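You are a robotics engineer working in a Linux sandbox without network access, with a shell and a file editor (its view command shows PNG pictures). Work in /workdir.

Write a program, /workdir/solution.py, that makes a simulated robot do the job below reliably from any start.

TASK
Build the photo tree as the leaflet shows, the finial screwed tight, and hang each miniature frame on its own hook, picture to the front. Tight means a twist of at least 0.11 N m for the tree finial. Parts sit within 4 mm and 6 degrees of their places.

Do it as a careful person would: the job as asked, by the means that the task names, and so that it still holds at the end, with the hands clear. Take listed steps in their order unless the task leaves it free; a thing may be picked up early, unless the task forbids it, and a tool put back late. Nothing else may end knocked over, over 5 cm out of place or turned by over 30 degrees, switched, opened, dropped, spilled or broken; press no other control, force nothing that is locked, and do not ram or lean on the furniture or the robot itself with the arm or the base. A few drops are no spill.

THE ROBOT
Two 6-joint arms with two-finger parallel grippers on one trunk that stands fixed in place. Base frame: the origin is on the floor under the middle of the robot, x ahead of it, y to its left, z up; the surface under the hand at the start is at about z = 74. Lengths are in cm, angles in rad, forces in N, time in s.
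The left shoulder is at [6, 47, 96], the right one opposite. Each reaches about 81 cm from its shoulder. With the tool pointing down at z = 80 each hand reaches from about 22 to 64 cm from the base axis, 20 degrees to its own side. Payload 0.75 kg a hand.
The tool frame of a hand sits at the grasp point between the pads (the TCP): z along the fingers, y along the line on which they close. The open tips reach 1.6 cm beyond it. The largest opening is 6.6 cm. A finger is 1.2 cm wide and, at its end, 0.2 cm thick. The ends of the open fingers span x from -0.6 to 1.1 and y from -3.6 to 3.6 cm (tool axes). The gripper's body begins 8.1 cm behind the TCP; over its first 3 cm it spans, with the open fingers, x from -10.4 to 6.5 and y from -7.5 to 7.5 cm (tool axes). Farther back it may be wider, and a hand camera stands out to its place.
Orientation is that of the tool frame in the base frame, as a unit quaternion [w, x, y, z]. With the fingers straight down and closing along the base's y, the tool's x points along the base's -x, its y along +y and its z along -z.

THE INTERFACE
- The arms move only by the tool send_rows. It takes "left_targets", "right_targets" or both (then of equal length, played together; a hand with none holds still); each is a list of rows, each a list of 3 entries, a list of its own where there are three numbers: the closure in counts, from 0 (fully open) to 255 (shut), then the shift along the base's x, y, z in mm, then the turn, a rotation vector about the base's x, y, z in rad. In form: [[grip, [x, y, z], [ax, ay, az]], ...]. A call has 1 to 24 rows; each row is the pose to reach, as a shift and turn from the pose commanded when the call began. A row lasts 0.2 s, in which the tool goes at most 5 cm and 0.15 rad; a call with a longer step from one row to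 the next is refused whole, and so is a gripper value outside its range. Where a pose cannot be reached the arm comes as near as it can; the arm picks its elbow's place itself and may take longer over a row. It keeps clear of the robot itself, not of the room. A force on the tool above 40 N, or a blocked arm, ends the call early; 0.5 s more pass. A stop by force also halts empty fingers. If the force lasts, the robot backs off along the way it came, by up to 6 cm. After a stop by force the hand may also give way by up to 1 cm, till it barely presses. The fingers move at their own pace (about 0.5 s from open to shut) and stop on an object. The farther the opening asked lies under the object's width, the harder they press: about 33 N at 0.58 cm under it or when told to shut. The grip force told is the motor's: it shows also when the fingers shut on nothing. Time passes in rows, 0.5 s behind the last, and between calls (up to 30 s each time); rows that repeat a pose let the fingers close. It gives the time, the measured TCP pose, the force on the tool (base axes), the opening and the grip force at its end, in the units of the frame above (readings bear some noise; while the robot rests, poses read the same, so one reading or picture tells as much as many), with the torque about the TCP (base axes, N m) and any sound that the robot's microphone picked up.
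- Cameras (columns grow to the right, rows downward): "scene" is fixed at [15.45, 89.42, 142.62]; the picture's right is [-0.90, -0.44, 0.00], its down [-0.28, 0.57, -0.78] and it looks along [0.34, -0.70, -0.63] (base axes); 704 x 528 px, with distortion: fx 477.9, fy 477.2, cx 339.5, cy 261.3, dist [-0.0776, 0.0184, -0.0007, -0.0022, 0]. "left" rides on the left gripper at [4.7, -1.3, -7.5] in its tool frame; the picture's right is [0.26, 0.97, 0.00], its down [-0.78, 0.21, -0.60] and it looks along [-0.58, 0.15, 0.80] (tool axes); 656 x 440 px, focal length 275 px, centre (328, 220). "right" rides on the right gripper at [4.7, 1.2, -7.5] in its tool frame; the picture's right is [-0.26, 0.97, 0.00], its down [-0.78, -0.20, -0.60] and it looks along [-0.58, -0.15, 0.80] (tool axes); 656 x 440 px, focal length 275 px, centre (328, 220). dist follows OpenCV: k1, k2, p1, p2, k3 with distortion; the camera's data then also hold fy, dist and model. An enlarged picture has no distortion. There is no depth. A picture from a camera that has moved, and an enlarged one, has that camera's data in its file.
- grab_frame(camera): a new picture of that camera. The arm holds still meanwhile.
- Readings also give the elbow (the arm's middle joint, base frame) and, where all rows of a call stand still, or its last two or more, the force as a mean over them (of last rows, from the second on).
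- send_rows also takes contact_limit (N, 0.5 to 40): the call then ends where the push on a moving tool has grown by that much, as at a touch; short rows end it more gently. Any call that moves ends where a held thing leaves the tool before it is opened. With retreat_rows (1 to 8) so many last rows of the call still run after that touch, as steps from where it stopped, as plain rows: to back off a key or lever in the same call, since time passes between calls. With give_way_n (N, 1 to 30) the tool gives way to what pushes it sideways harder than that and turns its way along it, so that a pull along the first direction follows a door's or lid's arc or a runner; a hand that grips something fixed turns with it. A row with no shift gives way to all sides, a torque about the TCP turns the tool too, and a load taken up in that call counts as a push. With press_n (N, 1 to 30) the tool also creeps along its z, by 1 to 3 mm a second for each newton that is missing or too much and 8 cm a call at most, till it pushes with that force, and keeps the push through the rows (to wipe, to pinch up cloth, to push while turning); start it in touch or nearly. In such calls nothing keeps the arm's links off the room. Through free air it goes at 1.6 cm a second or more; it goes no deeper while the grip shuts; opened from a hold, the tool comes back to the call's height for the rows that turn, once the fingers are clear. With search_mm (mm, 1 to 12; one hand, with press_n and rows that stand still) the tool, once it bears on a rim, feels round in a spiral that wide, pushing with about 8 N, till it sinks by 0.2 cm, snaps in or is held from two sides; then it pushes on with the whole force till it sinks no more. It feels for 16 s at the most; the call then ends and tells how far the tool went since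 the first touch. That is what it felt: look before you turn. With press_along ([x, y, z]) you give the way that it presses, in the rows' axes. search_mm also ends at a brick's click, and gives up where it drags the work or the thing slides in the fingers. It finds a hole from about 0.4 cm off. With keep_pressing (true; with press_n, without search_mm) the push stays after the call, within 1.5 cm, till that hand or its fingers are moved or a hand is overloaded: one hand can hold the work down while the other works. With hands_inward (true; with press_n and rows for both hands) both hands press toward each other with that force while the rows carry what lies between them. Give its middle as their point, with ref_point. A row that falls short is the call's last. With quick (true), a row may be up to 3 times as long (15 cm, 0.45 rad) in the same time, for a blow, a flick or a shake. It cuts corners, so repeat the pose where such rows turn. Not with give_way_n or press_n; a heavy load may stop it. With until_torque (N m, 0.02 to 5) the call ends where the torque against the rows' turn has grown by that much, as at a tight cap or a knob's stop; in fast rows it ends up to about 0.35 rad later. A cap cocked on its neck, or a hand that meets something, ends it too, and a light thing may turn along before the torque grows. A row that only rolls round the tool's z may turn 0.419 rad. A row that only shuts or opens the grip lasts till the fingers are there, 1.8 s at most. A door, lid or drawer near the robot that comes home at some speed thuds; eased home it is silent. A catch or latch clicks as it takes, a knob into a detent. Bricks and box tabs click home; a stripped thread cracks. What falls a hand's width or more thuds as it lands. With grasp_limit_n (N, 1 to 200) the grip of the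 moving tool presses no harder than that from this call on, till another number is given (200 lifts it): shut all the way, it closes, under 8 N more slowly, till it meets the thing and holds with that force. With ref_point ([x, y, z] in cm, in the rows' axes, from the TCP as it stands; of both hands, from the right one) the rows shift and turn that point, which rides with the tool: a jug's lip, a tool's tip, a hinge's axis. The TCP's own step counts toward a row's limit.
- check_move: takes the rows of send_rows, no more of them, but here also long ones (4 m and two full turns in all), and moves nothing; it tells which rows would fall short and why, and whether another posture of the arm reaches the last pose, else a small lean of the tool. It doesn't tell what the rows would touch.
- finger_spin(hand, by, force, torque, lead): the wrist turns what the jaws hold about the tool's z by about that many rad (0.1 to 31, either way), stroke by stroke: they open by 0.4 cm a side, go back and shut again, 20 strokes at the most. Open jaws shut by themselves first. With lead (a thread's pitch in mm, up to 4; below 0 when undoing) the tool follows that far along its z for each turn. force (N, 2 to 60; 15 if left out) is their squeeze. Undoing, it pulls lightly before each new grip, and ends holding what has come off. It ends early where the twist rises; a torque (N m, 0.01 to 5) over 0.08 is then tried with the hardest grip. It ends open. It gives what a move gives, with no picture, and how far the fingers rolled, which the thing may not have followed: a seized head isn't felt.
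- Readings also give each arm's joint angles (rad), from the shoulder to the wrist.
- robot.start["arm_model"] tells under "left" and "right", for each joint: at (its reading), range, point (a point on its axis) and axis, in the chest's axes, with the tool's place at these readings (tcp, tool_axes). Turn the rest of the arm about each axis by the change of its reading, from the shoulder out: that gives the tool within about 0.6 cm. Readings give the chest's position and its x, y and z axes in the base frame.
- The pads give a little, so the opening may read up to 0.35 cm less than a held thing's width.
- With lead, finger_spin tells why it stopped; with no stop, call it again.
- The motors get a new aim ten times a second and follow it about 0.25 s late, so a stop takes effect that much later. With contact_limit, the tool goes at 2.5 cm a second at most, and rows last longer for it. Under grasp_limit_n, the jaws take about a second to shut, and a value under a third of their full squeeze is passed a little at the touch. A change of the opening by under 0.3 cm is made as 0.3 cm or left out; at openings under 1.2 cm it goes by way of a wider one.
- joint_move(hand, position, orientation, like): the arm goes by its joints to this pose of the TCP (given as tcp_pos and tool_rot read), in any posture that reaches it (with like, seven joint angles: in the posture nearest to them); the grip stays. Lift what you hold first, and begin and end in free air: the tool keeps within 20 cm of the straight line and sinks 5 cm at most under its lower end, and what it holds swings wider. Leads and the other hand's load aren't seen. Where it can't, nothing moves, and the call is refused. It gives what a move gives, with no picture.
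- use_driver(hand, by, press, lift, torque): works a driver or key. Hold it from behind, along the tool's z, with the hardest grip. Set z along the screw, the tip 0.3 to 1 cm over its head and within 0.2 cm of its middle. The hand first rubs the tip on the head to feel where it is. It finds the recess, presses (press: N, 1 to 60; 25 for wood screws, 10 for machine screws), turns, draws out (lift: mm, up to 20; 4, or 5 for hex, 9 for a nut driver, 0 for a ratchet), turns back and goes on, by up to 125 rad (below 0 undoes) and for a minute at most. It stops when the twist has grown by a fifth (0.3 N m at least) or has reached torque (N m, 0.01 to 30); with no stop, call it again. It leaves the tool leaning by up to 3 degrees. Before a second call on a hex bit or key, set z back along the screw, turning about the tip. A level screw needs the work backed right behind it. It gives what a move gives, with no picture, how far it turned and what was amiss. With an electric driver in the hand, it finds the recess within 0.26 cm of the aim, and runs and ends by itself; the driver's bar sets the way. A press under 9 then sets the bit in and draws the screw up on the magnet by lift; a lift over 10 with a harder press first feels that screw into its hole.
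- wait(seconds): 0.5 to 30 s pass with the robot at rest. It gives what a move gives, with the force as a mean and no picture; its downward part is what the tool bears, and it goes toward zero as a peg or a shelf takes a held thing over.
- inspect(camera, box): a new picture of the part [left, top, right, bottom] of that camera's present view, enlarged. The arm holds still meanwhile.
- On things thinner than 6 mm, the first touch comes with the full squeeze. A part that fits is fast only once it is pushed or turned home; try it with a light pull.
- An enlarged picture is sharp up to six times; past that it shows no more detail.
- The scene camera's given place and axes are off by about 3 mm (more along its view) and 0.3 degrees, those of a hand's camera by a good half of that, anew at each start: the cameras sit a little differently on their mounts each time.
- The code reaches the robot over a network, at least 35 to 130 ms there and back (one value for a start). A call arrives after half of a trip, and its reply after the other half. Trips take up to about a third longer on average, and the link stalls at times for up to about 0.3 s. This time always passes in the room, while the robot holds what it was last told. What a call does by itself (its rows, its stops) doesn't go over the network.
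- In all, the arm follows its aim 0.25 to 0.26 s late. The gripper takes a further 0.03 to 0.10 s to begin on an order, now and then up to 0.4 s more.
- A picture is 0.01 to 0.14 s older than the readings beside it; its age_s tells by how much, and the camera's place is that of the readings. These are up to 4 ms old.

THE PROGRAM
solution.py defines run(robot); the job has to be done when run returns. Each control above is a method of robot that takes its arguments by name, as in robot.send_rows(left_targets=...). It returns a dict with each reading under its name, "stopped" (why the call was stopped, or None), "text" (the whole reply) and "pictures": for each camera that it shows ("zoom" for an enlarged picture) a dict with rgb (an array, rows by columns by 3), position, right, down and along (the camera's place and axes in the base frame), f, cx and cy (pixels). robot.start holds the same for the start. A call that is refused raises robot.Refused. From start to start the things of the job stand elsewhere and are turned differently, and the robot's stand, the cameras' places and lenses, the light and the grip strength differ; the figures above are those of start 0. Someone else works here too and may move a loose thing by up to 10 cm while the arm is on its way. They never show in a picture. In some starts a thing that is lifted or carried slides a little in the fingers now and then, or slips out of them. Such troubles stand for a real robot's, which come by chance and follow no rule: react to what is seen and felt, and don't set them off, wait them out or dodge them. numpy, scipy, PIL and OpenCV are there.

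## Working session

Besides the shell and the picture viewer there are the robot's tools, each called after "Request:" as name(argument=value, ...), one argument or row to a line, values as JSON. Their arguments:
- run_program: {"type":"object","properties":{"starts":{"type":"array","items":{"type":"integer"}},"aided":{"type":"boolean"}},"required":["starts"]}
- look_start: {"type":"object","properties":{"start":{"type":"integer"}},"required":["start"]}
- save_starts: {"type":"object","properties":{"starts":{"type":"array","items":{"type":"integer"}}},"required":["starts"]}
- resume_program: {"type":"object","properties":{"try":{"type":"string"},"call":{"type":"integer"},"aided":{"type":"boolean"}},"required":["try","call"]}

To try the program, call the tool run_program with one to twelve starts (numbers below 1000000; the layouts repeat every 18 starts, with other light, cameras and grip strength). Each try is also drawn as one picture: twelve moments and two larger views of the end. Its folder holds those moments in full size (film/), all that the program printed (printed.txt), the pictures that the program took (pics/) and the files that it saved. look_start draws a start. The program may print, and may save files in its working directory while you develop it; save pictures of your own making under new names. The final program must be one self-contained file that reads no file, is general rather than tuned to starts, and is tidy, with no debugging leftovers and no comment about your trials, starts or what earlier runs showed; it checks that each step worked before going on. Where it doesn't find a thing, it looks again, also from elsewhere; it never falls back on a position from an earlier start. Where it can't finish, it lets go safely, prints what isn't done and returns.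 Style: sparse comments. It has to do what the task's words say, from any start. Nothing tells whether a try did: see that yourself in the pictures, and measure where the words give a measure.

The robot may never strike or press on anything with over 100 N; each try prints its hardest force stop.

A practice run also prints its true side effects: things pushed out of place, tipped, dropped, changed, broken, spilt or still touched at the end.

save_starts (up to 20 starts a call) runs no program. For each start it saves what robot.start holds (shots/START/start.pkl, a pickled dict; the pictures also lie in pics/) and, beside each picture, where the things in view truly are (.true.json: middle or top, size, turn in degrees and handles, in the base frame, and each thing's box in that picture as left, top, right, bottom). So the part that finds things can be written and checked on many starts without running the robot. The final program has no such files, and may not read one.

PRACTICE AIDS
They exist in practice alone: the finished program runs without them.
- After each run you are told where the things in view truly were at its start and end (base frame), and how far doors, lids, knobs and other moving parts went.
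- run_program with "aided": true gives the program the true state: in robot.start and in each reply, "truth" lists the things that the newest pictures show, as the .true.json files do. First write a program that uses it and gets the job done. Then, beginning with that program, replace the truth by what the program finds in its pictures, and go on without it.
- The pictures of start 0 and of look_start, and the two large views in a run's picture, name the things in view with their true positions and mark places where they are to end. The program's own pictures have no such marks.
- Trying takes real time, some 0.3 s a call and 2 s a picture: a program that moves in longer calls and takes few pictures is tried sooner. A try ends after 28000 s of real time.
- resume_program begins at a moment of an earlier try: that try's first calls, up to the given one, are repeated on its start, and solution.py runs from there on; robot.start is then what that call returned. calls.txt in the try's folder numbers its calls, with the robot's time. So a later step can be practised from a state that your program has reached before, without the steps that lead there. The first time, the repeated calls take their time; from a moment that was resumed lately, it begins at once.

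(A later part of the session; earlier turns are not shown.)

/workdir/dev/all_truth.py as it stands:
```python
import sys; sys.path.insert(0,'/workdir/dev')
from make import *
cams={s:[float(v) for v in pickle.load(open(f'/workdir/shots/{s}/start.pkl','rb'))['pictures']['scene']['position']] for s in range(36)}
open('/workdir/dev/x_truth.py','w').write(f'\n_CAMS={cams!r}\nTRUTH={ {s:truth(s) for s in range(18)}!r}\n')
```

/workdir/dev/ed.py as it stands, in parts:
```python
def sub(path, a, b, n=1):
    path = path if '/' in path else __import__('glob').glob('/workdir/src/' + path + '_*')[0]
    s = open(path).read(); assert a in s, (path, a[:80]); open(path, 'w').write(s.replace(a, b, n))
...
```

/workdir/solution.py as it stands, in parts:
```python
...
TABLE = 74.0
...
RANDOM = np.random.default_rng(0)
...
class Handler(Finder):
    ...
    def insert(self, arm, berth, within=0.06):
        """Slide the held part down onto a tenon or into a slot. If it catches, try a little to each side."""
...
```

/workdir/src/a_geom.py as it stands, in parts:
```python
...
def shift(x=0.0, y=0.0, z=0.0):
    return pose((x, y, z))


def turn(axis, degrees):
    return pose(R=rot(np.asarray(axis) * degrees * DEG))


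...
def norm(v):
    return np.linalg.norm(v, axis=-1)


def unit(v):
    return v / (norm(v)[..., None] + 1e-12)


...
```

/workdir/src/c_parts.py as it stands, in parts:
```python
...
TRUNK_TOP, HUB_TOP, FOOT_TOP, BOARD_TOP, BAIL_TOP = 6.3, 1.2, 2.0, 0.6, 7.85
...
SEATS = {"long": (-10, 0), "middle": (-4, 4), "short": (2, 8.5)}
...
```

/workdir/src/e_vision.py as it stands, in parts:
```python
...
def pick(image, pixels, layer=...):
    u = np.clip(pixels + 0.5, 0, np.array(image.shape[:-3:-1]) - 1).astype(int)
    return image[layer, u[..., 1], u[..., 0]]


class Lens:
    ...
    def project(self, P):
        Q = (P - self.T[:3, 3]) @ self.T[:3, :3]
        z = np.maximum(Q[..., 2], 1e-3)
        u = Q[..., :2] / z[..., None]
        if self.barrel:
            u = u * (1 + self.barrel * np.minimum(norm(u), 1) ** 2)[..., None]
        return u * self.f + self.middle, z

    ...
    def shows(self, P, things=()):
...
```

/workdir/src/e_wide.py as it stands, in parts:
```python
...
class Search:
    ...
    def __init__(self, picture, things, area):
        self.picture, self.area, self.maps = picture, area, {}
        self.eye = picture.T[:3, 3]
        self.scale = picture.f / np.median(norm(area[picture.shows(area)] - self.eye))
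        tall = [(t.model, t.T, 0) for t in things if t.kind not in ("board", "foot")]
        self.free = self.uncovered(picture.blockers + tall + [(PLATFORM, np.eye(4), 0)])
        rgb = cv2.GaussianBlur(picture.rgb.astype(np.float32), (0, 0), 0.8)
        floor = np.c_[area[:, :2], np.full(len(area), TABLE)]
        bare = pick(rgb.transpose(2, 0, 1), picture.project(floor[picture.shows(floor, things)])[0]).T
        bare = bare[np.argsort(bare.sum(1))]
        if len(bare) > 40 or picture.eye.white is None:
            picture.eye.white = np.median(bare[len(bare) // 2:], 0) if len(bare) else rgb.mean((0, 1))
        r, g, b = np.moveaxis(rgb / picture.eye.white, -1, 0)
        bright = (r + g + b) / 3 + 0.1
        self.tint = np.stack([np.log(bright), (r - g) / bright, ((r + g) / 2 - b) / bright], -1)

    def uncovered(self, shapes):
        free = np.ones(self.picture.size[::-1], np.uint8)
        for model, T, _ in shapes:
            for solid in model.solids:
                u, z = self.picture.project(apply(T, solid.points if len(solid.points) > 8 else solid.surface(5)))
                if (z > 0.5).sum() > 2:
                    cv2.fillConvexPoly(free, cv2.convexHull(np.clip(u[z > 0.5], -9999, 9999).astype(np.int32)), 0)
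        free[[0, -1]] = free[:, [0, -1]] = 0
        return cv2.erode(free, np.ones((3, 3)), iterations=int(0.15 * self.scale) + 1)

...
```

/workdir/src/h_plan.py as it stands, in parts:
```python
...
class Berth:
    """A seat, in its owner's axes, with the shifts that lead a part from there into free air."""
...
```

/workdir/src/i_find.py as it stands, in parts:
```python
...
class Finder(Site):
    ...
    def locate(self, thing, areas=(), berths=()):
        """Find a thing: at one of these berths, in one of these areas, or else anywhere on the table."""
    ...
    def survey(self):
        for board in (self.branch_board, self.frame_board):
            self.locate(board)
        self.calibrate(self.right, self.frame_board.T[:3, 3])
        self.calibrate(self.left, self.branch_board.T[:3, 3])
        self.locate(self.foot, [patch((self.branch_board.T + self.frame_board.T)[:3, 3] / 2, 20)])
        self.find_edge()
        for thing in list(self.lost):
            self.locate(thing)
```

```bash
cd /workdir; for f in ed.py make.py z_debug.py fake.py data.py t_survey.py x_survey.py x_truth.py show.py; do echo "### $f"; cat dev/$f; done; wc -c dev/all_truth.py; ls runs; du -sh runs shots; df -h . | tail -1
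```

```text
### ed.py
def sub(path, a, b, n=1):
    path = path if '/' in path else __import__('glob').glob('/workdir/src/' + path + '_*')[0]
    s = open(path).read(); assert a in s, (path, a[:80]); open(path, 'w').write(s.replace(a, b, n))
def cut(path, a, b, new):
    """replace from the start of a up to the start of b"""
    path = path if '/' in path else __import__('glob').glob('/workdir/src/' + path + '_*')[0]
    s = open(path).read(); i = s.index(a); j = s.index(b, i + 1) if b else len(s); open(path, 'w').write(s[:i] + new + s[j:])
### make.py
# make.py [layout] [RUN:CALL] [extra.py]
import sys,base64; sys.path.insert(0,'/workdir/dev')
from common import *
def truth(s):
    out={}
    for k in (s,s+18):
        for f in glob.glob(f'/workdir/shots/{k}/pics/*.true.json'):
            for t in json.load(open(f))['things']: out.setdefault(t['name'],{a:t[a] for a in('centre','yaw','tilt')})
    if 'miniature board' not in out:
        spots=dict(zip(("purple", "red", "green", "blue", "yellow", "white"),[(x,y) for y in (1.05,9.57) for x in (-8.33,0,8.33)]))
        n=next(n for n in spots if n+' miniature frame' in out); t=out[n+' miniature frame']; a=np.radians(t['yaw']); x,y=spots[n]
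        out['miniature board']=dict(centre=[float(t['centre'][0]-x*np.cos(a)+y*np.sin(a)),float(t['centre'][1]-x*np.sin(a)-y*np.cos(a)),74.8],yaw=t['yaw'],tilt=0)
    return out
def build(extra=''):
    return source()+open('/workdir/dev/z_debug.py').read()+extra
def snapshot(spec):
    run,call=spec.split(':'); return pickle.load(open(rundir(run)+'/fits.pkl','rb'))[2][int(call)]
if __name__=='__main__':
    extra=''
    for f in sys.argv[1:]:
        if f.isdigit(): L=int(f); extra+=f'\n_LAYOUT={L}\nTRUTH={{{L}:{truth(L)!r}}}\n'
        if ':' in f: extra+=f'\n_BASE={f.split(":")[1]}\n_SNAP={base64.b64encode(snapshot(f))!r}\n'
        if f.endswith('.py'): extra+=open(f).read()
    open('/workdir/solution.py','w').write(build(extra))
### z_debug.py


import pickle as _pk, traceback as _tb, time as _time, io as _io, zlib as _z, base64 as _b64
_LOG, _NOTES, _FITS, _SNAPS = [], [], {}, {}
_BASE, _SNAP, _VERBOSE, _PICS = 0, None, False, [0]
def note(*a):
    s = f"[{_BASE + len(_LOG)}] " + " ".join(str(x) for x in a)
    _NOTES.append(s)
    if _VERBOSE: print(s)
def mm(d): return np.round(np.asarray(d) / spread(0.1, 0.1, 1, 1), 1)
np.set_printoptions(precision=2, suppress=True, linewidth=200)
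def LAYOUT(robot): return robot.start["_layout"] if "_layout" in robot.start else _LAYOUT
def _named():
    out = {}
    for k, v in globals().items():
        if isinstance(v, Model) or (isinstance(v, type) and v.__module__ == Model.__module__): out[k] = v
        if k in ("BRANCHES", "FRAMES"): out.update({k + n: m for n, m in v.items()})
    return out
def _dump(job):
    ids = {id(v): k for k, v in _named().items()}; ids[id(job.robot)] = "robot"
    class P(_pk.Pickler):
        def persistent_id(s, o): return ids.get(id(o)) or ("none" if isinstance(o, (Model, Picture)) else None)
    for a in job.arms: a.reply = {k: v for k, v in a.reply.items() if k != "pictures"}
    f = _io.BytesIO(); P(f).dump(job); return _z.compress(f.getvalue())
def _load(data, robot):
    names = dict(_named(), robot=robot, none=None)
    class U(_pk.Unpickler):
        def persistent_load(s, k): return names[k]
    return U(_io.BytesIO(_z.decompress(data))).load()
def snap(job, label=""):
    _SNAPS[_BASE + len(_LOG)] = _dump(job); note("SNAP", label)
class _Rec:
    def __init__(s, r): s._r = r; s.start = r.start; s.Refused = r.Refused
    def __getattr__(s, name):
        f = getattr(s._r, name)
        def call(**k):
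            out = f(**k)
            d = dict(out)
            if d.get("pictures"):
                _PICS[0] += 1
                for c in d["pictures"].values(): c["call"] = _BASE + len(_LOG) + 1; c["index"] = _PICS[0]
                d["pictures"] = {n: {a: b for a, b in c.items() if a != "rgb"} for n, c in d["pictures"].items()}
            _LOG.append((name, k, d))
            return out
        return call
_fit = fit
def fit(belief, picture, *a, **k):
    S = _fit(belief, picture, *a, **k)
    _FITS[_BASE + len(_LOG)] = (_PICS[0], picture.eye.name, [(t.name, picture.project(apply(t.T, s.P))[0].astype(np.float32), s.match.astype(np.float16)) for t, s in S.items()])
    return S
def _script(job): job.build()
_run = run
def run(robot):
    t = _time.time()
    try:
        if _SNAP: _script(_load(_b64.b64decode(_SNAP), _Rec(robot)))
        else: _run(_Rec(robot))
    except Exception:
        _e = " < ".join(f"{f.name}:{f.lineno}" for f in _tb.extract_tb(__import__("sys").exc_info()[2])[::-1][:6]) + " " + _tb.format_exc().splitlines()[-1][:200]; note("CRASH", _e); print("CRASH", _e)
    finally:
        _pk.dump((robot.start, _LOG), open("log.pkl", "wb"))
        _pk.dump((_BASE, _FITS, _SNAPS), open("fits.pkl", "wb"))
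        open("notes.txt", "w").write("\n".join(_NOTES) + "\n")
        print("calls", len(_LOG), "wall", round(_time.time() - t), "cpu", round(_time.process_time()))
### fake.py
# an ideal robot without pictures, for trying plans offline
import sys,time; sys.path.insert(0,'/workdir/dev')
from make import *
exec(build()); TRUTH={s:truth(s) for s in range(18)}; _VERBOSE=True; snap=lambda *a:0
class Fake:
    class Refused(Exception): pass
    def __init__(s,st):
        s.start=pickle.load(open(f'/workdir/shots/{st}/start.pkl','rb')); s.start['_layout']=st%18; s.r=dict(s.start); s.rows=0; s.calls=0
    def send_rows(s,left_targets=None,right_targets=None,**k):
        h='left' if left_targets else 'right'; rows=left_targets or right_targets; a=getattr(s.job,h); assert len(rows)<=24
        last=np.zeros(6); s.calls+=1; s.rows+=len(rows)
        for r in rows:
            d=np.r_[np.array(r[1])/10,r[2]]; assert norm((d-last)[:3])<5 and norm(rotvec(rot(d[3:])@rot(last[3:]).T))<0.15; last=d
        aim=s.aims[-1]; sag,band=a.play(a.q); q=a.q
        for _ in range(3): sag,band=a.play(q); q=np.clip(a.q,aim+sag-0.85*band,aim+sag+0.85*band)
        T=a.chain(q)[0]; s.r=dict(s.r); s.r[h+'_joint angles']=np.insert(q,2,0); s.r[h+'_tcp_pos']=T[:3,3]; s.r[h+'_tool_rot']=np.roll(Rotation.from_matrix(T[:3,:3]).as_quat(),1)
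        s.r[h+'_grip_width']=max(np.interp(rows[-1][0],COUNTS[1][::-1],COUNTS[0][::-1]),s.width if rows[-1][0]==255 else 0); s.r['stopped']=None; s.r['text']=''; s.r[h+'_ft_torque']=[0,0,0.3]
        return s.r
    def joint_move(s,hand,like,**k): s.aims=[np.delete(like,2)]; return s.send_rows(**{hand+'_targets':[[getattr(s.job,hand).count,[0,0,0],[0,0,0]]]})
    def finger_spin(s,**k): s.r["text"]=""; return s.r
_send=Arm.send
def send(a,aims,**k): a.robot.aims=aims; _send(a,aims,**k)
Arm.send=send
class Good:
    match=np.ones(3)
class Dry(Job):
    def look(s,*a,**k): return {t:Good for t in s.things}
    def calibrate(s,*a): pass
    def grip(s,arm,part,grasp,*a,**k): s.robot.width=grasp.width; Job.grip(s,arm,part,grasp,*a,**k)
def dry(st):
    r=Fake(st); r.job=Dry(r); t=time.time()
    try: r.job.build()
    except Trouble as e: print('TROUBLE',st,repr(e))
    print(st,'calls',r.calls,'rows',r.rows,'cpu',round(time.time()-t))
    return r.job
if __name__=='__main__':
    for st in sys.argv[1:]: dry(int(st))
### data.py
import sys; sys.path.insert(0,'/workdir/dev')
from make import *
from show import pictures
import cv2
SETS={0:'027_start0',17:'027_start17',**{s:f'028_start{s}' for s in (2,7,12,13,16,23,26,29,21,33)}}
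def rd(run): return '/workdir/runs/'+run
def load(run):
    """list of (name, args, reply with rgb)"""
    start,log=pickle.load(open(rd(run)+'/log.pkl','rb'))
    files=sorted(glob.glob(rd(run)+'/pics/*.png'),key=lambda f:int(os.path.basename(f).split('_')[0]))
    withpic=[e for e in log if e[2].get('pictures')]
    for e,f in zip(withpic,files[len(files)-len(withpic):]):
        for c in e[2]['pictures'].values(): c['rgb']=np.array(Image.open(f).convert('RGB'))
    return start,log
class Replay:
    """scene camera from the mosaic; arms stay parked"""
    class Refused(Exception): pass
    def __init__(s,st):
        s.start0,s.log=load(SETS[st]); s.st=st
        tiles=[(e[1]['box'],e[2]['pictures']['zoom']) for e in s.log if e[0]=='inspect'][:-2]
        s.full=tiles[-1][1]; s.big=cv2.resize(s.full['rgb'],None,fx=4,fy=4,interpolation=cv2.INTER_CUBIC)
        for b,t in tiles[:-1]:
            k=4*s.full['f']/t['f']; M=np.array([[k,0,4*s.full['cx']-k*t['cx']+(k-1)/2],[0,k,4*s.full['cy']-k*t['cy']+(k-1)/2]])
            m=cv2.warpAffine(t['rgb'],M/4,s.full['rgb'].shape[1::-1]).astype(float); ok=(m.min(2)>20)&(s.full['rgb'].min(2)>20)&(m.max(2)<250)
            gain=np.median(s.full['rgb'][ok].sum(1)/m[ok].sum(1)) if ok.sum()>50 else 1
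            cv2.warpAffine((t['rgb']*gain).clip(0,255).astype(np.uint8),M,s.big.shape[1::-1],dst=s.big,flags=cv2.INTER_CUBIC,borderMode=cv2.BORDER_TRANSPARENT)
        s.tiles=tiles; s.parked=[e[2] for e in s.log if e[0] in('send_rows','joint_move')][3]
        s.start=dict(s.start0,_layout=st%18); s.shots=0
        s.hands=[(e[1]['camera'],s.log[i-1][2],e[2]['pictures'][e[1]['camera']]) for i,e in enumerate(s.log) if e[0]=='grab_frame']
        i=[e[0] for e in s.log].index('inspect'); s.parked=s.log[i-1][2]
    def inspect(s,camera,box):
        assert camera=='scene'; s0=s.start['pictures']['scene']; x0,y0,x1,y1=np.clip(np.round((np.array(box)-[s0['cx'],s0['cy']]*2)*s.full['f']/s0['f']+[s.full['cx'],s.full['cy']]*2),0,np.array(s.full['rgb'].shape[1::-1]*2)).astype(int); z=704/(x1-x0); s.shots+=1
        if z>4: M=np.array([[z/4,0,-x0*z+(z/4-1)/2],[0,z/4,-y0*z+(z/4-1)/2]]); rgb=cv2.warpAffine(s.big,M,(704,528),flags=cv2.INTER_CUBIC)
        else:
            rgb=cv2.resize(s.big[4*y0:4*y1,4*x0:4*x1],(704,int(round((y1-y0)*z))),interpolation=cv2.INTER_AREA)
            rgb=(rgb+np.random.default_rng(0).normal(size=rgb.shape)*2*(1-z/4)).clip(0,255).astype(np.uint8)
        return {'pictures':{'zoom':dict(s.full,rgb=rgb,f=s.full['f']*z,cx=(s.full['cx']-x0)*z,cy=(s.full['cy']-y0)*z)}}
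### t_survey.py
import sys,time; sys.path.insert(0,'/workdir/dev')
from data import *
exec(build()); TRUTH={s:truth(s) for s in range(18)}; _VERBOSE=len(sys.argv)==2
class J(Finder):
    def park(s,a): a.read(s.robot.parked)
    def calibrate(s,*a): pass
    def gaze(s,*a): return None
    def find_edge(s): pass
for st in map(int,sys.argv[1:]) if sys.argv[1:] else SETS:
    r=Replay(st); job=J(r); t=TRUTH[st%18]; out=[]; t0=time.time(); _NOTES.clear()
    for a in job.arms: job.park(a)
    try: job.survey()
    except Trouble as e: print(st,e)
    for name, key in (("foot", "tree foot"), ("long", "long branch"), ("middle", "middle branch"), ("short", "short branch"), ("finial", "tree finial"), ("threaded trunk", "threaded trunk piece"), ("white", "white miniature frame"), ("purple", "purple miniature frame")):
        p = job.parts[name]
        if key in t: out.append(f"{name[:4]} {norm(apply(p.T, p.model.centre) - t[key]['centre']):.1f} y{wrap(yaw_of(p.T) - t[key]['yaw']) * (name != 'finial'):.0f} t{tilt_of(p.T) - t[key]['tilt']:.0f}")
    print(st," | ".join(out),f'{time.time()-t0:.0f}s',r.shots,flush=True)
### x_survey.py

def _script0(robot):
    job = Job(robot); job.survey(); snap(job, "surveyed")
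    t = TRUTH[LAYOUT(robot)]; out = []
    for name, key in (("foot", "tree foot"), ("long", "long branch"), ("middle", "middle branch"), ("short", "short branch"), ("finial", "tree finial"), ("threaded trunk", "threaded trunk piece"), ("white", "white miniature frame"), ("purple", "purple miniature frame")):
        p = job.parts[name]
        if key in t: out.append(f"{name[:4]} {norm(apply(p.T, p.model.centre) - t[key]['centre']):.1f} y{wrap(yaw_of(p.T) - t[key]['yaw']) * (name != 'finial'):.0f} t{tilt_of(p.T) - t[key]['tilt']:.0f}")
    print(" | ".join(out), "edge", round(job.table.T[0, 3] - t["tree foot"]["centre"][0], 1))
_run = _script0
def LAYOUT(robot):
    p = np.array(robot.start["pictures"]["scene"]["position"])
    return min(_CAMS, key=lambda k: norm(p - _CAMS[k])) % 18
### x_truth.py

_CAMS={0: [15.45, 89.42, 142.62], 1: [-4.47, -68.36, 194.65], 2: [-21.83, -75.14, 190.92], 3: [-14.0, 76.24, 194.62], 4: [-28.72, 71.05, 184.17], 5: [-6.6, 64.6, 195.06], 6: [-31.58, -85.5, 223.82], 7: [20.9, -58.52, 165.3], 8: [-6.06, -59.75, 195.01], 9: [-18.63, -76.24, 180.99], 10: [-11.46, -81.41, 181.7], 11: [22.9, -74.84, 149.0], 12: [2.42, -84.96, 206.48], 13: [13.29, -55.78, 170.37], 14: [13.19, -116.14, 191.3], 15: [12.92, -70.49, 158.33], 16: [-12.95, 66.44, 174.44], 17: [-42.69, 97.36, 171.44], 18: [4.34, 82.23, 144.7], 19: [12.57, -48.13, 170.17], 20: [-37.04, -117.24, 203.21], 21: [22.88, -48.54, 159.81], 22: [-11.22, -99.82, 233.0], 23: [-62.45, -96.59, 182.03], 24: [9.58, -56.84, 164.49], 25: [-55.31, -101.56, 191.12], 26: [8.38, -118.32, 112.9], 27: [-2.48, -85.45, 181.41], 28: [-5.72, -86.47, 179.41], 29: [-28.02, -81.12, 168.94], 30: [7.15, 51.46, 165.02], 31: [-5.86, -62.09, 153.94], 32: [-17.71, -88.67, 174.74], 33: [12.54, -116.06, 158.89], 34: [-9.46, -82.1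, 181.94], 35: [-28.57, 103.98, 232.42]}
TRUTH={0: {'plain trunk piece': {'centre': [61.2, 31.0, 79.1], 'yaw': -88.0, 'tilt': 0}, 'long branch': {'centre': [37.6, 46.3, 76.3], 'yaw': 91.0, 'tilt': 0}, 'middle branch': {'centre': [54.4, 43.5, 77.5], 'yaw': 2.0, 'tilt': 0}, 'threaded trunk piece': {'centre': [47.2, 30.6, 78.8], 'yaw': -88.0, 'tilt': 0}, 'short branch': {'centre': [71.1, 34.3, 75.7], 'yaw': 53.0, 'tilt': 0}, 'title plate': {'centre': [44.1, -26.5, 76.0], 'yaw': -95.0, 'tilt': 0}, 'red miniature frame': {'centre': [52.6, -27.2, 78.6], 'yaw': -95.0, 'tilt': 0}, 'blue miniature frame': {'centre': [61.8, -19.7, 78.6], 'yaw': -95.0, 'tilt': 0}, 'green miniature frame': {'centre': [51.9, -35.5, 78.6], 'yaw': -95.0, 'tilt': 0}, 'yellow miniature frame': {'centre': [61.1, -28.0, 78.6], 'yaw': -95.0, 'tilt': 0}, 'white miniature frame': {'centre': [60.4, -36.2, 78.6], 'yaw': -95.0, 'tilt': 0}, 'purple miniature frame': {'centre': [53.3, -19.0, 78.6], 'yaw': -95.0, 'tilt': 0}, 'tree finial': {'centre': [41.6, 21.9, 75.6], 'yaw': 24.0, 'tilt': 140}, 'miniature board': {'centre': [51.6, -27.2, 74.8], 'yaw': -95.0, 'tilt': 0}, 'tree foot': {'centre': [55.0, 7.0, 75.8], 'yaw': -90.0, 'tilt': 0}}, 1: {'plain trunk piece': {'centre': [51.2, 30.7, 79.1], 'yaw': -95.0, 'tilt': 0}, 'long branch': {'centre': [44.5, 53.9, 76.3], 'yaw': 160.0, 'tilt': 0}, 'middle branch': {'centre': [45.8, 43.8, 77.5], 'yaw': -5.0, 'tilt': 0}, 'threaded trunk piece': {'centre': [37.3, 31.9, 78.8], 'yaw': -95.0, 'tilt': 0}, 'short branch': {'centre': [49.5, 19.1, 75.7], 'yaw': -167.0, 'tilt': 0}, 'title plate': {'centre': [33.6, -25.5, 76.0], 'yaw': -95.0, 'tilt': 0}, 'red miniature frame': {'centre': [42.1, -26.2, 78.6], 'yaw': -95.0, 'tilt': 0}, 'blue miniature frame': {'centre': [51.3, -18.7,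 78.6], 'yaw': -95.0, 'tilt': 0}, 'green miniature frame': {'centre': [41.4, -34.5, 78.6], 'yaw': -95.0, 'tilt': 0}, 'yellow miniature frame': {'centre': [50.6, -27.0, < truncated 6759 characters >.6, -29.5, 76.0], 'yaw': -93.0, 'tilt': 0}, 'red miniature frame': {'centre': [46.0, -29.9, 78.6], 'yaw': -93.0, 'tilt': 0}, 'blue miniature frame': {'centre': [55.0, -22.1, 78.6], 'yaw': -93.0, 'tilt': 0}, 'green miniature frame': {'centre': [45.6, -38.2, 78.6], 'yaw': -93.0, 'tilt': 0}, 'yellow miniature frame': {'centre': [54.5, -30.3, 78.6], 'yaw': -93.0, 'tilt': 0}, 'white miniature frame': {'centre': [54.1, -38.6, 78.6], 'yaw': -93.0, 'tilt': 0}, 'purple miniature frame': {'centre': [46.5, -21.6, 78.6], 'yaw': -93.0, 'tilt': 0}, 'tree finial': {'centre': [36.7, 24.3, 76.1], 'yaw': 51.0, 'tilt': 0}, 'tree foot': {'centre': [50.0, 2.0, 75.8], 'yaw': -90.0, 'tilt': 0}, 'miniature board': {'centre': [45.0, -29.8, 74.8], 'yaw': -93.0, 'tilt': 0}}, 8: {'plain trunk piece': {'centre': [53.7, 27.2, 79.1], 'yaw': -84.0, 'tilt': 0}, 'long branch': {'centre': [41.2, 44.6, 77.5], 'yaw': 6.0, 'tilt': 0}, 'middle branch': {'centre': [45.9, 39.1, 77.5], 'yaw': 6.0, 'tilt': 0}, 'threaded trunk piece': {'centre': [39.8, 25.7, 78.8], 'yaw': -84.0, 'tilt': 0}, 'short branch': {'centre': [62.5, 24.2, 75.7], 'yaw': 39.0, 'tilt': 0}, 'title plate': {'centre': [33.9, -22.7, 76.0], 'yaw': -101.0, 'tilt': 0}, 'red miniature frame': {'centre': [42.3, -24.3, 78.6], 'yaw': -101.0, 'tilt': 0}, 'blue miniature frame': {'centre': [52.1, -17.6, 78.6], 'yaw': -101.0, 'tilt': 0}, 'green miniature frame': {'centre': [40.8, -32.4, 78.6], 'yaw': -101.0, 'tilt': 0}, 'yellow miniature frame': {'centre': [50.6, -25.8, 78.6], 'yaw': -101.0, 'tilt': 0}, 'white miniature frame': {'centre': [49.1, -34.0, 78.6], 'yaw':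 -101.0, 'tilt': 0}, 'purple miniature frame': {'centre': [43.8, -16.1, 78.6], 'yaw': -101.0, 'tilt': 0}, 'tree finial': {'centre': [33.7, 33.9, 76.1], 'yaw': -176.0, 'tilt': 0}, 'miniature board': {'centre': [41.3, -24.1, 74.8], 'yaw': -101.0, 'tilt': 0}, 'tree leaflet': {'centre': [69.5, -21.4, 87.3], 'yaw': -90.0, 'tilt': 0}, 'tree foot': {'centre': [45.0, 7.0, 75.8], 'yaw': -90.0, 'tilt': 0}}, 9: {'plain trunk piece': {'centre': [54.8, 20.2, 79.1], 'yaw': -101.0, 'tilt': 0}, 'long branch': {'centre': [48.1, 40.5, 77.5], 'yaw': -11.0, 'tilt': 0}, 'middle branch': {'centre': [50.9, 33.8, 77.5], 'yaw': -11.0, 'tilt': 0}, 'threaded trunk piece': {'centre': [41.1, 22.9, 78.8], 'yaw': -101.0, 'tilt': 0}, 'short branch': {'centre': [54.1, 27.1, 77.5], 'yaw': -11.0, 'tilt': 0}, 'title plate': {'centre': [36.6, -30.9, 76.0], 'yaw': -101.0, 'tilt': 0}, 'red miniature frame': {'centre': [45.0, -32.6, 78.6], 'yaw': -101.0, 'tilt': 0}, 'blue miniature frame': {'centre': [54.9, -26.1, 78.6], 'yaw': -101.0, 'tilt': 0}, 'green miniature frame': {'centre': [43.4, -40.7, 78.6], 'yaw': -101.0, 'tilt': 0}, 'yellow miniature frame': {'centre': [53.3, -34.2, 78.6], 'yaw': -101.0, 'tilt': 0}, 'white miniature frame': {'centre': [51.7, -42.4, 78.6], 'yaw': -101.0, 'tilt': 0}, 'purple miniature frame': {'centre': [46.6, -24.4, 78.6], 'yaw': -101.0, 'tilt': 0}, 'tree finial': {'centre': [34.5, 24.9, 76.1], 'yaw': 93.0, 'tilt': 0}, 'miniature board': {'centre': [44.0, -32.4, 74.8], 'yaw': -101.0, 'tilt': 0}, 'tree foot': {'centre': [50.0, -3.0, 75.8], 'yaw': -90.0, 'tilt': 0}}, 10: {'plain trunk piece': {'centre': [55.8, 28.4, 79.1], 'yaw': -94.0, 'tilt': 0}, 'long branch': {'centre': [46.2, 50.2, 76.3], 'yaw': -33.0, 'tilt': 0}, 'middle branch': {'centre': [38.2, 34.8, 76.3], 'yaw': 175.0, 'tilt':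 0}, 'threaded trunk piece': {'centre': [41.8, 29.5, 78.8], 'yaw': -94.0, 'tilt': 0}, 'short branch': {'centre': [57.3, 22.4, 75.7], 'yaw': 169.0, 'tilt': 0}, 'title plate': {'centre': [36.6, -31.4, 76.0], 'yaw': -95.0, 'tilt': 0}, 'red miniature frame': {'centre': [45.0, -32.2, 78.6], 'yaw': -95.0, 'tilt': 0}, 'blue miniature frame': {'centre': [54.2, -24.7, 78.6], 'yaw': -95.0, 'tilt': 0}, 'green miniature frame': {'centre': [44.3, -40.5, 78.6], 'yaw': -95.0, 'tilt': 0}, 'yellow miniature frame': {'centre': [53.5, -32.9, 78.6], 'yaw': -95.0, 'tilt': 0}, 'white miniature frame': {'centre': [52.8, -41.2, 78.6], 'yaw': -95.0, 'tilt': 0}, 'purple miniature frame': {'centre': [45.8, -23.9, 78.6], 'yaw': -95.0, 'tilt': 0}, 'tree finial': {'centre': [36.2, 21.6, 75.5], 'yaw': 67.0, 'tilt': 0}, 'miniature board': {'centre': [44.0, -32.1, 74.8], 'yaw': -95.0, 'tilt': 0}, 'tree foot': {'centre': [50.0, 2.0, 75.8], 'yaw': -90.0, 'tilt': 0}}, 11: {'plain trunk piece': {'centre': [54.9, 20.9, 79.1], 'yaw': -93.0, 'tilt': 0}, 'long branch': {'centre': [45.3, 40.0, 77.5], 'yaw': -3.0, 'tilt': 0}, 'middle branch': {'centre': [49.0, 33.8, 77.5], 'yaw': -3.0, 'tilt': 0}, 'threaded trunk piece': {'centre': [40.9, 21.6, 78.8], 'yaw': -93.0, 'tilt': 0}, 'short branch': {'centre': [61.4, 20.2, 75.7], 'yaw': -78.0, 'tilt': 0}, 'title plate': {'centre': [37.8, -32.5, 76.0], 'yaw': -96.0, 'tilt': 0}, 'red miniature frame': {'centre': [46.2, -33.4, 78.6], 'yaw': -96.0, 'tilt': 0}, 'blue miniature frame': {'centre': [55.5, -26.0, 78.6], 'yaw': -96.0, 'tilt': 0}, 'green miniature frame': {'centre': [45.4, -41.6, 78.6], 'yaw': -96.0, 'tilt': 0}, 'yellow miniature frame': {'centre': [54.7, -34.2, 78.6], 'yaw': -96.0, 'tilt': 0}, 'white miniature frame': {'centre': [53.8, -42.5, 78.6], 'yaw': -96.0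, 'tilt': 0}, 'purple miniature frame': {'centre': [47.1, -25.1, 78.6], 'yaw': -96.0, 'tilt': 0}, 'tree finial': {'centre': [50.9, 15.3, 75.5], 'yaw': -173.0, 'tilt': 0}, 'tree foot': {'centre': [50.0, -3.0, 75.8], 'yaw': -90.0, 'tilt': 0}, 'branch board': {'centre': [44.9, 30.9, 75.4], 'yaw': -93.0, 'tilt': 0}, 'miniature board': {'centre': [45.18502991084376, -33.27461250198668, 74.8], 'yaw': -96.0, 'tilt': 0}}, 12: {'plain trunk piece': {'centre': [64.5, 28.4, 79.1], 'yaw': -89.0, 'tilt': 0}, 'long branch': {'centre': [40.0, 25.9, 76.3], 'yaw': -83.0, 'tilt': 0}, 'middle branch': {'centre': [57.7, 40.9, 77.5], 'yaw': 1.0, 'tilt': 0}, 'threaded trunk piece': {'centre': [50.5, 28.1, 78.8], 'yaw': -89.0, 'tilt': 0}, 'short branch': {'centre': [71.4, 28.5, 75.7], 'yaw': -64.0, 'tilt': 0}, 'title plate': {'centre': [48.9, -27.0, 76.0], 'yaw': -92.0, 'tilt': 0}, 'red miniature frame': {'centre': [57.4, -27.4, 78.6], 'yaw': -92.0, 'tilt': 0}, 'blue miniature frame': {'centre': [66.3, -19.5, 78.6], 'yaw': -92.0, 'tilt': 0}, 'green miniature frame': {'centre': [57.1, -35.7, 78.6], 'yaw': -92.0, 'tilt': 0}, 'yellow miniature frame': {'centre': [65.9, -27.8, 78.6], 'yaw': -92.0, 'tilt': 0}, 'white miniature frame': {'centre': [65.6, -36.1, 78.6], 'yaw': -92.0, 'tilt': 0}, 'purple miniature frame': {'centre': [57.8, -19.1, 78.6], 'yaw': -92.0, 'tilt': 0}, 'tree finial': {'centre': [46.5, 33.6, 76.1], 'yaw': -36.0, 'tilt': 0}, 'tree foot': {'centre': [60.0, 7.0, 75.8], 'yaw': -90.0, 'tilt': 0}, 'branch board': {'centre': [53.8, 37.7, 75.4], 'yaw': -89.0, 'tilt': 0}, 'miniature board': {'centre': [56.45992682409811, -27.38828111753144, 74.8], 'yaw': -92.0, 'tilt': 0}}, 13: {'plain trunk piece': {'centre': [60.1, 19.2, 79.1], 'yaw': -95.0, 'tilt': 0}, 'long branch': {'centre': [50.0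, 45.6, 75.0], 'yaw': -174.0, 'tilt': 61}, 'middle branch': {'centre': [54.7, 32.4, 77.5], 'yaw': -5.0, 'tilt': 0}, 'threaded trunk piece': {'centre': [46.1, 20.4, 78.8], 'yaw': -95.0, 'tilt': 0}, 'short branch': {'centre': [68.3, 20.8, 75.0], 'yaw': 80.0, 'tilt': 61}, 'title plate': {'centre': [42.1, -40.6, 76.0], 'yaw': -93.0, 'tilt': 0}, 'red miniature frame': {'centre': [50.6, -41.0, 78.6], 'yaw': -93.0, 'tilt': 0}, 'blue miniature frame': {'centre': [59.5, -33.1, 78.6], 'yaw': -93.0, 'tilt': 0}, 'green miniature frame': {'centre': [50.2, -49.3, 78.6], 'yaw': -93.0, 'tilt': 0}, 'yellow miniature frame': {'centre': [59.1, -41.4, 78.6], 'yaw': -93.0, 'tilt': 0}, 'white miniature frame': {'centre': [58.7, -49.7, 78.6], 'yaw': -93.0, 'tilt': 0}, 'purple miniature frame': {'centre': [51.0, -32.7, 78.6], 'yaw': -93.0, 'tilt': 0}, 'tree finial': {'centre': [41.4, 21.2, 76.1], 'yaw': -152.0, 'tilt': 0}, 'miniature board': {'centre': [49.6, -41.0, 74.8], 'yaw': -93.0, 'tilt': 0}, 'tree foot': {'centre': [55.0, -8.0, 75.8], 'yaw': -90.0, 'tilt': 0}}, 14: {'plain trunk piece': {'centre': [65.2, 16.2, 79.1], 'yaw': -101.0, 'tilt': 0}, 'long branch': {'centre': [58.4, 36.5, 77.5], 'yaw': -11.0, 'tilt': 0}, 'middle branch': {'centre': [61.2, 29.8, 77.5], 'yaw': -11.0, 'tilt': 0}, 'threaded trunk piece': {'centre': [51.4, 18.9, 78.8], 'yaw': -101.0, 'tilt': 0}, 'short branch': {'centre': [64.5, 23.1, 77.5], 'yaw': -11.0, 'tilt': 0}, 'title plate': {'centre': [47.9, -38.0, 76.0], 'yaw': -91.0, 'tilt': 0}, 'red miniature frame': {'centre': [56.4, -38.1, 78.6], 'yaw': -91.0, 'tilt': 0}, 'blue miniature frame': {'centre': [65.0, -29.9, 78.6], 'yaw': -91.0, 'tilt': 0}, 'green miniature frame': {'centre': [56.3, -46.4, 78.6], 'yaw': -91.0, 'tilt': 0}, 'yellow miniature frame': {'centre':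 [64.9, -38.2, 78.6], 'yaw': -91.0, 'tilt': 0}, 'white miniature frame': {'centre': [64.8, -46.5, 78.6], 'yaw': -91.0, 'tilt': 0}, 'purple miniature frame': {'centre': [56.5, -29.8, 78.6], 'yaw': -91.0, 'tilt': 0}, 'tree finial': {'centre': [48.6, 24.9, 76.1], 'yaw': -147.0, 'tilt': 0}, 'tree foot': {'centre': [60.0, -3.0, 75.8], 'yaw': -90.0, 'tilt': 0}, 'branch board': {'centre': [56.7, 27.5, 75.4], 'yaw': -101.0, 'tilt': 0}, 'miniature board': {'centre': [55.4, -38.1, 74.8], 'yaw': -91.0, 'tilt': 0}}, 15: {'plain trunk piece': {'centre': [59.0, 14.1, 79.1], 'yaw': -94.0, 'tilt': 0}, 'long branch': {'centre': [44.8, 39.2, 75.7], 'yaw': 176.0, 'tilt': 0}, 'middle branch': {'centre': [53.3, 27.1, 77.5], 'yaw': -4.0, 'tilt': 0}, 'threaded trunk piece': {'centre': [45.0, 15.0, 78.8], 'yaw': -94.0, 'tilt': 0}, 'short branch': {'centre': [67.9, 17.6, 75.7], 'yaw': -17.0, 'tilt': 0}, 'title plate': {'centre': [43.5, -39.3, 76.0], 'yaw': -102.0, 'tilt': 0}, 'red miniature frame': {'centre': [51.8, -41.2, 78.6], 'yaw': -102.0, 'tilt': 0}, 'blue miniature frame': {'centre': [61.9, -34.9, 78.6], 'yaw': -102.0, 'tilt': 0}, 'green miniature frame': {'centre': [50.0, -49.3, 78.6], 'yaw': -102.0, 'tilt': 0}, 'yellow miniature frame': {'centre': [60.1, -43.0, 78.6], 'yaw': -102.0, 'tilt': 0}, 'white miniature frame': {'centre': [58.3, -51.1, 78.6], 'yaw': -102.0, 'tilt': 0}, 'purple miniature frame': {'centre': [53.6, -33.1, 78.6], 'yaw': -102.0, 'tilt': 0}, 'tree finial': {'centre': [42.8, 20.1, 76.1], 'yaw': -117.0, 'tilt': 0}, 'miniature board': {'centre': [50.8, -41.0, 74.8], 'yaw': -102.0, 'tilt': 0}, 'tree foot': {'centre': [55.0, -8.0, 75.8], 'yaw': -90.0, 'tilt': 0}, 'branch board': {'centre': [49.1, 24.3, 75.4], 'yaw': -94.0, 'tilt': 0}}, 16: {'plain trunk piece': {'centre':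 [52.9, 39.8, 79.1], 'yaw': -88.0, 'tilt': 0}, 'long branch': {'centre': [29.5, 56.8, 76.3], 'yaw': -86.0, 'tilt': 0}, 'middle branch': {'centre': [46.0, 52.2, 77.5], 'yaw': 2.0, 'tilt': 0}, 'threaded trunk piece': {'centre': [38.9, 39.3, 78.8], 'yaw': -88.0, 'tilt': 0}, 'short branch': {'centre': [58.7, 35.2, 75.8], 'yaw': 89.0, 'tilt': 7}, 'title plate': {'centre': [31.3, -15.7, 76.0], 'yaw': -95.0, 'tilt': 0}, 'red miniature frame': {'centre': [39.7, -16.5, 78.6], 'yaw': -95.0, 'tilt': 0}, 'blue miniature frame': {'centre': [48.9, -8.9, 78.6], 'yaw': -95.0, 'tilt': 0}, 'green miniature frame': {'centre': [39.0, -24.7, 78.6], 'yaw': -95.0, 'tilt': 0}, 'yellow miniature frame': {'centre': [48.2, -17.2, 78.6], 'yaw': -95.0, 'tilt': 0}, 'white miniature frame': {'centre': [47.5, -25.5, 78.6], 'yaw': -95.0, 'tilt': 0}, 'purple miniature frame': {'centre': [40.5, -8.2, 78.6], 'yaw': -95.0, 'tilt': 0}, 'tree finial': {'centre': [31.3, 37.8, 76.1], 'yaw': 107.0, 'tilt': 0}, 'miniature board': {'centre': [38.8, -16.4, 74.8], 'yaw': -95.0, 'tilt': 0}, 'branch board': {'centre': [42.1, 48.9, 75.4], 'yaw': -88.0, 'tilt': 0}, 'tree foot': {'centre': [45.0, 12.0, 75.8], 'yaw': -90.0, 'tilt': 0}}, 17: {'plain trunk piece': {'centre': [51.1, 26.0, 79.1], 'yaw': -95.0, 'tilt': 0}, 'long branch': {'centre': [31.0, 48.8, 76.3], 'yaw': -91.0, 'tilt': 0}, 'middle branch': {'centre': [47.4, 48.5, 76.3], 'yaw': 116.0, 'tilt': 0}, 'threaded trunk piece': {'centre': [37.2, 27.4, 78.8], 'yaw': -95.0, 'tilt': 0}, 'short branch': {'centre': [49.9, 28.7, 76.2], 'yaw': 167.0, 'tilt': 113}, 'title plate': {'centre': [31.5, -27.0, 76.0], 'yaw': -90.0, 'tilt': 0}, 'red miniature frame': {'centre': [40.0, -27.0, 78.6], 'yaw': -90.0, 'tilt': 0}, 'blue miniature frame': {'centre': [48.5, -18.7, 78.6], 'yaw':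 -90.0, 'tilt': 0}, 'green miniature frame': {'centre': [39.9, -35.3, 78.6], 'yaw': -90.0, 'tilt': 0}, 'yellow miniature frame': {'centre': [48.5, -27.0, 78.6], 'yaw': -90.0, 'tilt': 0}, 'white miniature frame': {'centre': [48.4, -35.3, 78.6], 'yaw': -90.0, 'tilt': 0}, 'purple miniature frame': {'centre': [40.0, -18.7, 78.6], 'yaw': -90.0, 'tilt': 0}, 'tree finial': {'centre': [30.4, 26.6, 76.1], 'yaw': -48.0, 'tilt': 0}, 'tree foot': {'centre': [45.0, 7.0, 75.8], 'yaw': -90.0, 'tilt': 0}, 'branch board': {'centre': [41.6, 36.5, 75.4], 'yaw': -95.0, 'tilt': 0}, 'miniature board': {'centre': [38.95, -27.03, 74.8], 'yaw': -90.0, 'tilt': 0}}}
### show.py
# show.py RUN calls... : pictures of these calls with the fitted edges (env C columns, S scale, R=1 raw)
import sys; sys.path.insert(0,'/workdir/dev')
from common import *
import cv2
def numbers(args):
    out=[]
    for a in args: out+=list(range(int(a.split('-')[0]),int(a.split('-')[-1])+1))
    return out
def pictures(run):
    d=rundir(run); base,fits,_=pickle.load(open(d+'/fits.pkl','rb')); _,log=loadlog(run)
    files=sorted(glob.glob(d+'/pics/*.png'),key=lambda f:int(os.path.basename(f).split('_')[0]))
    calls=[base+i+1 for i,e in enumerate(log) if e[2].get('pictures')]
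    return dict(zip(calls,files[len(files)-len(calls):])),fits
if __name__=='__main__':
    files,fits=pictures(sys.argv[1]); ims=[]
    for c in numbers(sys.argv[2:]):
        if c not in files: continue
        rgb=np.array(Image.open(files[c]).convert('RGB'))
        im=np.ascontiguousarray((255*(rgb/max(np.percentile(rgb,99.5),60)).clip(0,1)**0.7).astype(np.uint8)); text=str(c)
        if c in fits and not os.environ.get('R'):
            for name,u,m in fits[c][2]:
                text+=f' {name[:3]}{float(m.mean()):.2f}'
                for v,k in zip(np.round(u).astype(int),m): cv2.circle(im,(int(v[0]),int(v[1])),1,(0,255,0) if k>0.4 else (255,0,255),-1)
        cv2.putText(im,text,(3,14),0,0.45,(255,255,0),1); ims.append(im)
    sheet(ims,cols=int(os.environ.get('C',2)),sc=float(os.environ.get('S',1)))
311 dev/all_truth.py
002_start1
003_start1
004_start4
005_start4
007_start22
007_start4
008_start4
009_start4
010_start10
010_start4
011_start4
012_start4
013_start4
014_start4
015_start4
016_start4
017_start4
018_start4
019_start4
020_start4
021_start4
022_start4
023_start4
024_start4
025_start4
026_start4
027_start0
027_start17
028_start12
028_start13
028_start16
028_start2
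028_start21
028_start23
028_start26
028_start29
028_start33
028_start7
957M	runs
145M	shots
/dev/vda        252G  2.6G   79G   4% /
```

```bash
cd /workdir; cat > /tmp/e.py <<'E'
import sys; sys.path.insert(0,'/workdir/dev')
from ed import *
sub('/workdir/src/e_wide.py','''        floor = np.c_[area[:, :2], np.full(len(area), TABLE)]
        bare = pick(rgb.transpose(2, 0, 1), picture.project(floor[picture.shows(floor, things)])[0]).T
        bare = bare[np.argsort(bare.sum(1))]
        if len(bare) > 40 or picture.eye.white is None:
            picture.eye.white = np.median(bare[len(bare) // 2:], 0) if len(bare) else rgb.mean((0, 1))
        r, g, b = np.moveaxis(rgb / picture.eye.white, -1, 0)
''','''        r, g, b = np.moveaxis(rgb / self.table_colour(rgb, things), -1, 0)
''')
sub('/workdir/src/e_wide.py','''    def uncovered(self''','''    def table_colour(self, rgb, things):
        """Exposure differs from picture to picture, but the hue of the table stays, once a wide view has shown it."""
        picture, eye = self.picture, self.picture.eye
        rays = picture.rays(RANDOM.uniform(0, picture.size, (4000, 2)))
        floor = self.eye + rays * ((TABLE - self.eye[2]) / np.minimum(rays[:, 2:], -1e-3))
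        floor = floor[(abs(floor[:, :2] - (55, 3)) < (25, 55)).all(1)]
        floor = floor[picture.shows(floor, things)]
        if len(floor) < 40:
            return rgb.mean((0, 1))
        bare = pick(rgb.transpose(2, 0, 1), picture.project(floor)[0]).T + 1
        if eye.white is None:
            eye.white = unit(np.median(bare[bare.sum(1) >= np.median(bare.sum(1))], 0))
        alike = bare[norm(unit(bare) - eye.white) < 0.03]
        return eye.white * (np.percentile(norm(alike), 75) if len(alike) > 40 else 1.4 * np.percentile(norm(bare), 75))

    def uncovered(self''')
E
python3 /tmp/e.py; time OMP_NUM_THREADS=1 python3 dev/t_survey.py 7 2>&1 | tail -70
```

```text
[0] candidate branch board [44.9 35.7 74. ] 0.89 scene
[0] rests ['0:0.90', '0:0.90'] 1
[0] stock [0.86 0.84 0.87] [('lower trunk', 0), ('upper trunk', 1), ('threaded trunk', 2)]
[0] pinned branch board [45.  35.9 74.9] -84 0 0.82
[0] candidate frame board [ 45.1 -29.9  74. ] 0.86 scene
[0] rests ['0:0.83', '0:0.83'] 1
[0] stock [0.8  0.8  0.81 0.82 0.72 0.83 0.89] [('red', 1), ('blue', 3), ('green', 2), ('yellow', 4), ('white', 5), ('purple', 0), ('plate', 6)]
[0] pinned frame board [ 44.9 -29.8  74.8] -93 0 0.71
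[0] candidate foot [49.9  2.1 74. ] 0.73 scene
[0] rests ['0:0.72', '0:0.72'] 1
[0] pinned foot [49.9  2.1 75.8] -90 0 0.84
[0] candidate long [45.1 48.7 76.3] 0.82 scene
[0] rests ['11:0.83', '61:0.91', '65:0.73', '143:0.53', '57:0.85'] 1
[0] pinned long [44.9 51.6 75.5] 178 61 0.85
[0] candidate middle [49.3 42.  74.3] 0.81 scene
[0] rests ['1:0.89', '66:0.68', '86:0.68', '169:0.36', '3:0.88'] 1
[0] pinned middle [49.1 40.8 76.2] 5 1 0.80
[0] candidate short [60.7 31.  75.6] 0.67 scene
[0] rests ['0:0.80', '21:0.61', '83:0.64', '165:0.39', '64:0.56'] 1
[0] pinned short [60.9 33.3 76.1] 174 1 0.78
[0] candidate finial [36.6 24.1 74.7] 0.85 scene
[0] rests ['4:0.87', '60:0.84', '61:0.80', '144:0.79', '146:0.74', '2:0.85'] 1
[0] pinned finial [36.5 24.2 76.1] -92 1 0.78
7 foot 0.2 y0 t0 | long 0.6 y-0 t0 | midd 1.9 y-1 t1 | shor 0.3 y-0 t1 | fini 0.2 y-0 t1 | thre 0.2 y-0 t0 | whit 0.2 y0 t0 | purp 0.2 y0 t0 29s 14
real	0m31.164s
user	0m28.980s
sys	0m2.281s
```

```bash
cd /workdir; cat > /tmp/e.py <<'E'
import sys; sys.path.insert(0,'/workdir/dev')
from ed import *
sub('i','''        for thing in list(self.lost):
            self.locate(thing)
''','''        for thing in list(self.lost):
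            seats = [shift(*SEATS[thing.name], BOARD_TOP + 1.2) @ turn(Z, a) for a in (90, -90)] if thing.name in SEATS else []
            self.locate(thing, berths=[Berth("table", self.branch_board, seat, [Z * 3.0]) for seat in seats])
''')
E
python3 /tmp/e.py; (OMP_NUM_THREADS=1 timeout 560 python3 dev/t_survey.py 0 17 2 12 13 7 > /tmp/a1 2>&1 &  OMP_NUM_THREADS=1 timeout 560 python3 dev/t_survey.py 16 23 26 29 21 33 > /tmp/a2 2>&1; wait); cat /tmp/a1 /tmp/a2
```

```text
0 foot 0.6 y-0 t0 | long 0.6 y-0 t0 | midd 2.2 y-0 t1 | shor 0.8 y1 t0 | fini 0.6 y0 t-1 | thre 0.5 y-1 t0 | whit 0.8 y-0 t0 | purp 0.6 y0 t0 28s 14
17 the foot is nowhere to be seen
17 foot 86.9 y90 t0 | long 94.9 y91 t0 | midd 101.3 y-116 t0 | shor 94.5 y-167 t-113 | fini 84.8 y0 t0 | thre 13.3 y0 t0 | whit 0.5 y0 t0 | purp 0.6 y0 t0 9s 6
2 foot 0.3 y0 t0 | long 0.7 y-0 t1 | midd 2.7 y-1 t1 | shor 0.7 y1 t0 | fini 0.5 y-0 t2 | thre 0.5 y1 t0 | whit 0.2 y1 t0 | purp 0.1 y0 t0 25s 14
12 foot 0.7 y-0 t0 | long 0.6 y0 t1 | midd 1.5 y-0 t0 | shor 1.1 y0 t0 | fini 0.6 y0 t58 | thre 0.7 y1 t0 | whit 0.8 y-1 t0 | purp 0.8 y-0 t0 25s 14
13 foot 0.7 y0 t0 | long 0.5 y0 t-1 | midd 1.6 y-1 t1 | shor 0.8 y0 t0 | fini 1.7 y0 t58 | thre 0.8 y0 t0 | whit 0.6 y0 t0 | purp 0.6 y1 t0 24s 14
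7 foot 0.1 y0 t0 | long 0.3 y-0 t0 | midd 1.1 y-1 t1 | shor 0.2 y-0 t1 | fini 0.3 y-0 t3 | thre 0.2 y-1 t0 | whit 0.1 y0 t0 | purp 0.1 y0 t0 24s 14
16 foot 0.5 y-0 t0 | long 0.3 y-1 t1 | midd 0.4 y-0 t0 | shor 1.1 y-0 t-0 | fini 0.4 y-0 t7 | thre 0.4 y-1 t0 | whit 0.7 y-0 t0 | purp 0.6 y0 t0 29s 14
23 the purple is nowhere to be seen
23 foot 0.4 y-0 t0 | long 99.0 y-5 t0 | midd 98.7 y-5 t0 | shor 100.1 y-45 t0 | fini 92.4 y-0 t0 | thre 0.3 y-0 t0 | whit 108.1 y-29 t82 | purp 91.9 y93 t0 33s 18
26 foot 1.0 y0 t0 | long 6.7 y-3 t1 | midd 22.1 y47 t7 | shor 25.7 y-30 t1 | fini 1.4 y-0 t0 | thre 1.1 y0 t1 | whit 43.1 y-114 t97 | purp 7.4 y-55 t91 53s 28
29 foot 0.4 y0 t0 | long 2.0 y-1 t1 | midd 2.4 y-1 t1 | shor 0.2 y-0 t0 | fini 0.8 y0 t1 | thre 0.4 y0 t0 | whit 0.3 y-0 t0 | purp 0.3 y-0 t0 24s 14
21 foot 0.5 y0 t0 | long 0.5 y0 t0 | midd 0.5 y-0 t0 | shor 0.7 y-0 t1 | fini 0.6 y-0 t1 | thre 0.6 y1 t0 | whit 0.5 y-0 t0 | purp 0.5 y0 t0 23s 14
33 foot 0.3 y0 t0 | long 1.0 y-0 t0 | midd 1.9 y-0 t1 | shor 0.9 y1 t0 | fini 0.4 y0 t1 | thre 0.4 y1 t0 | whit 0.2 y-0 t0 | purp 0.3 y-0 t0 24s 14
```

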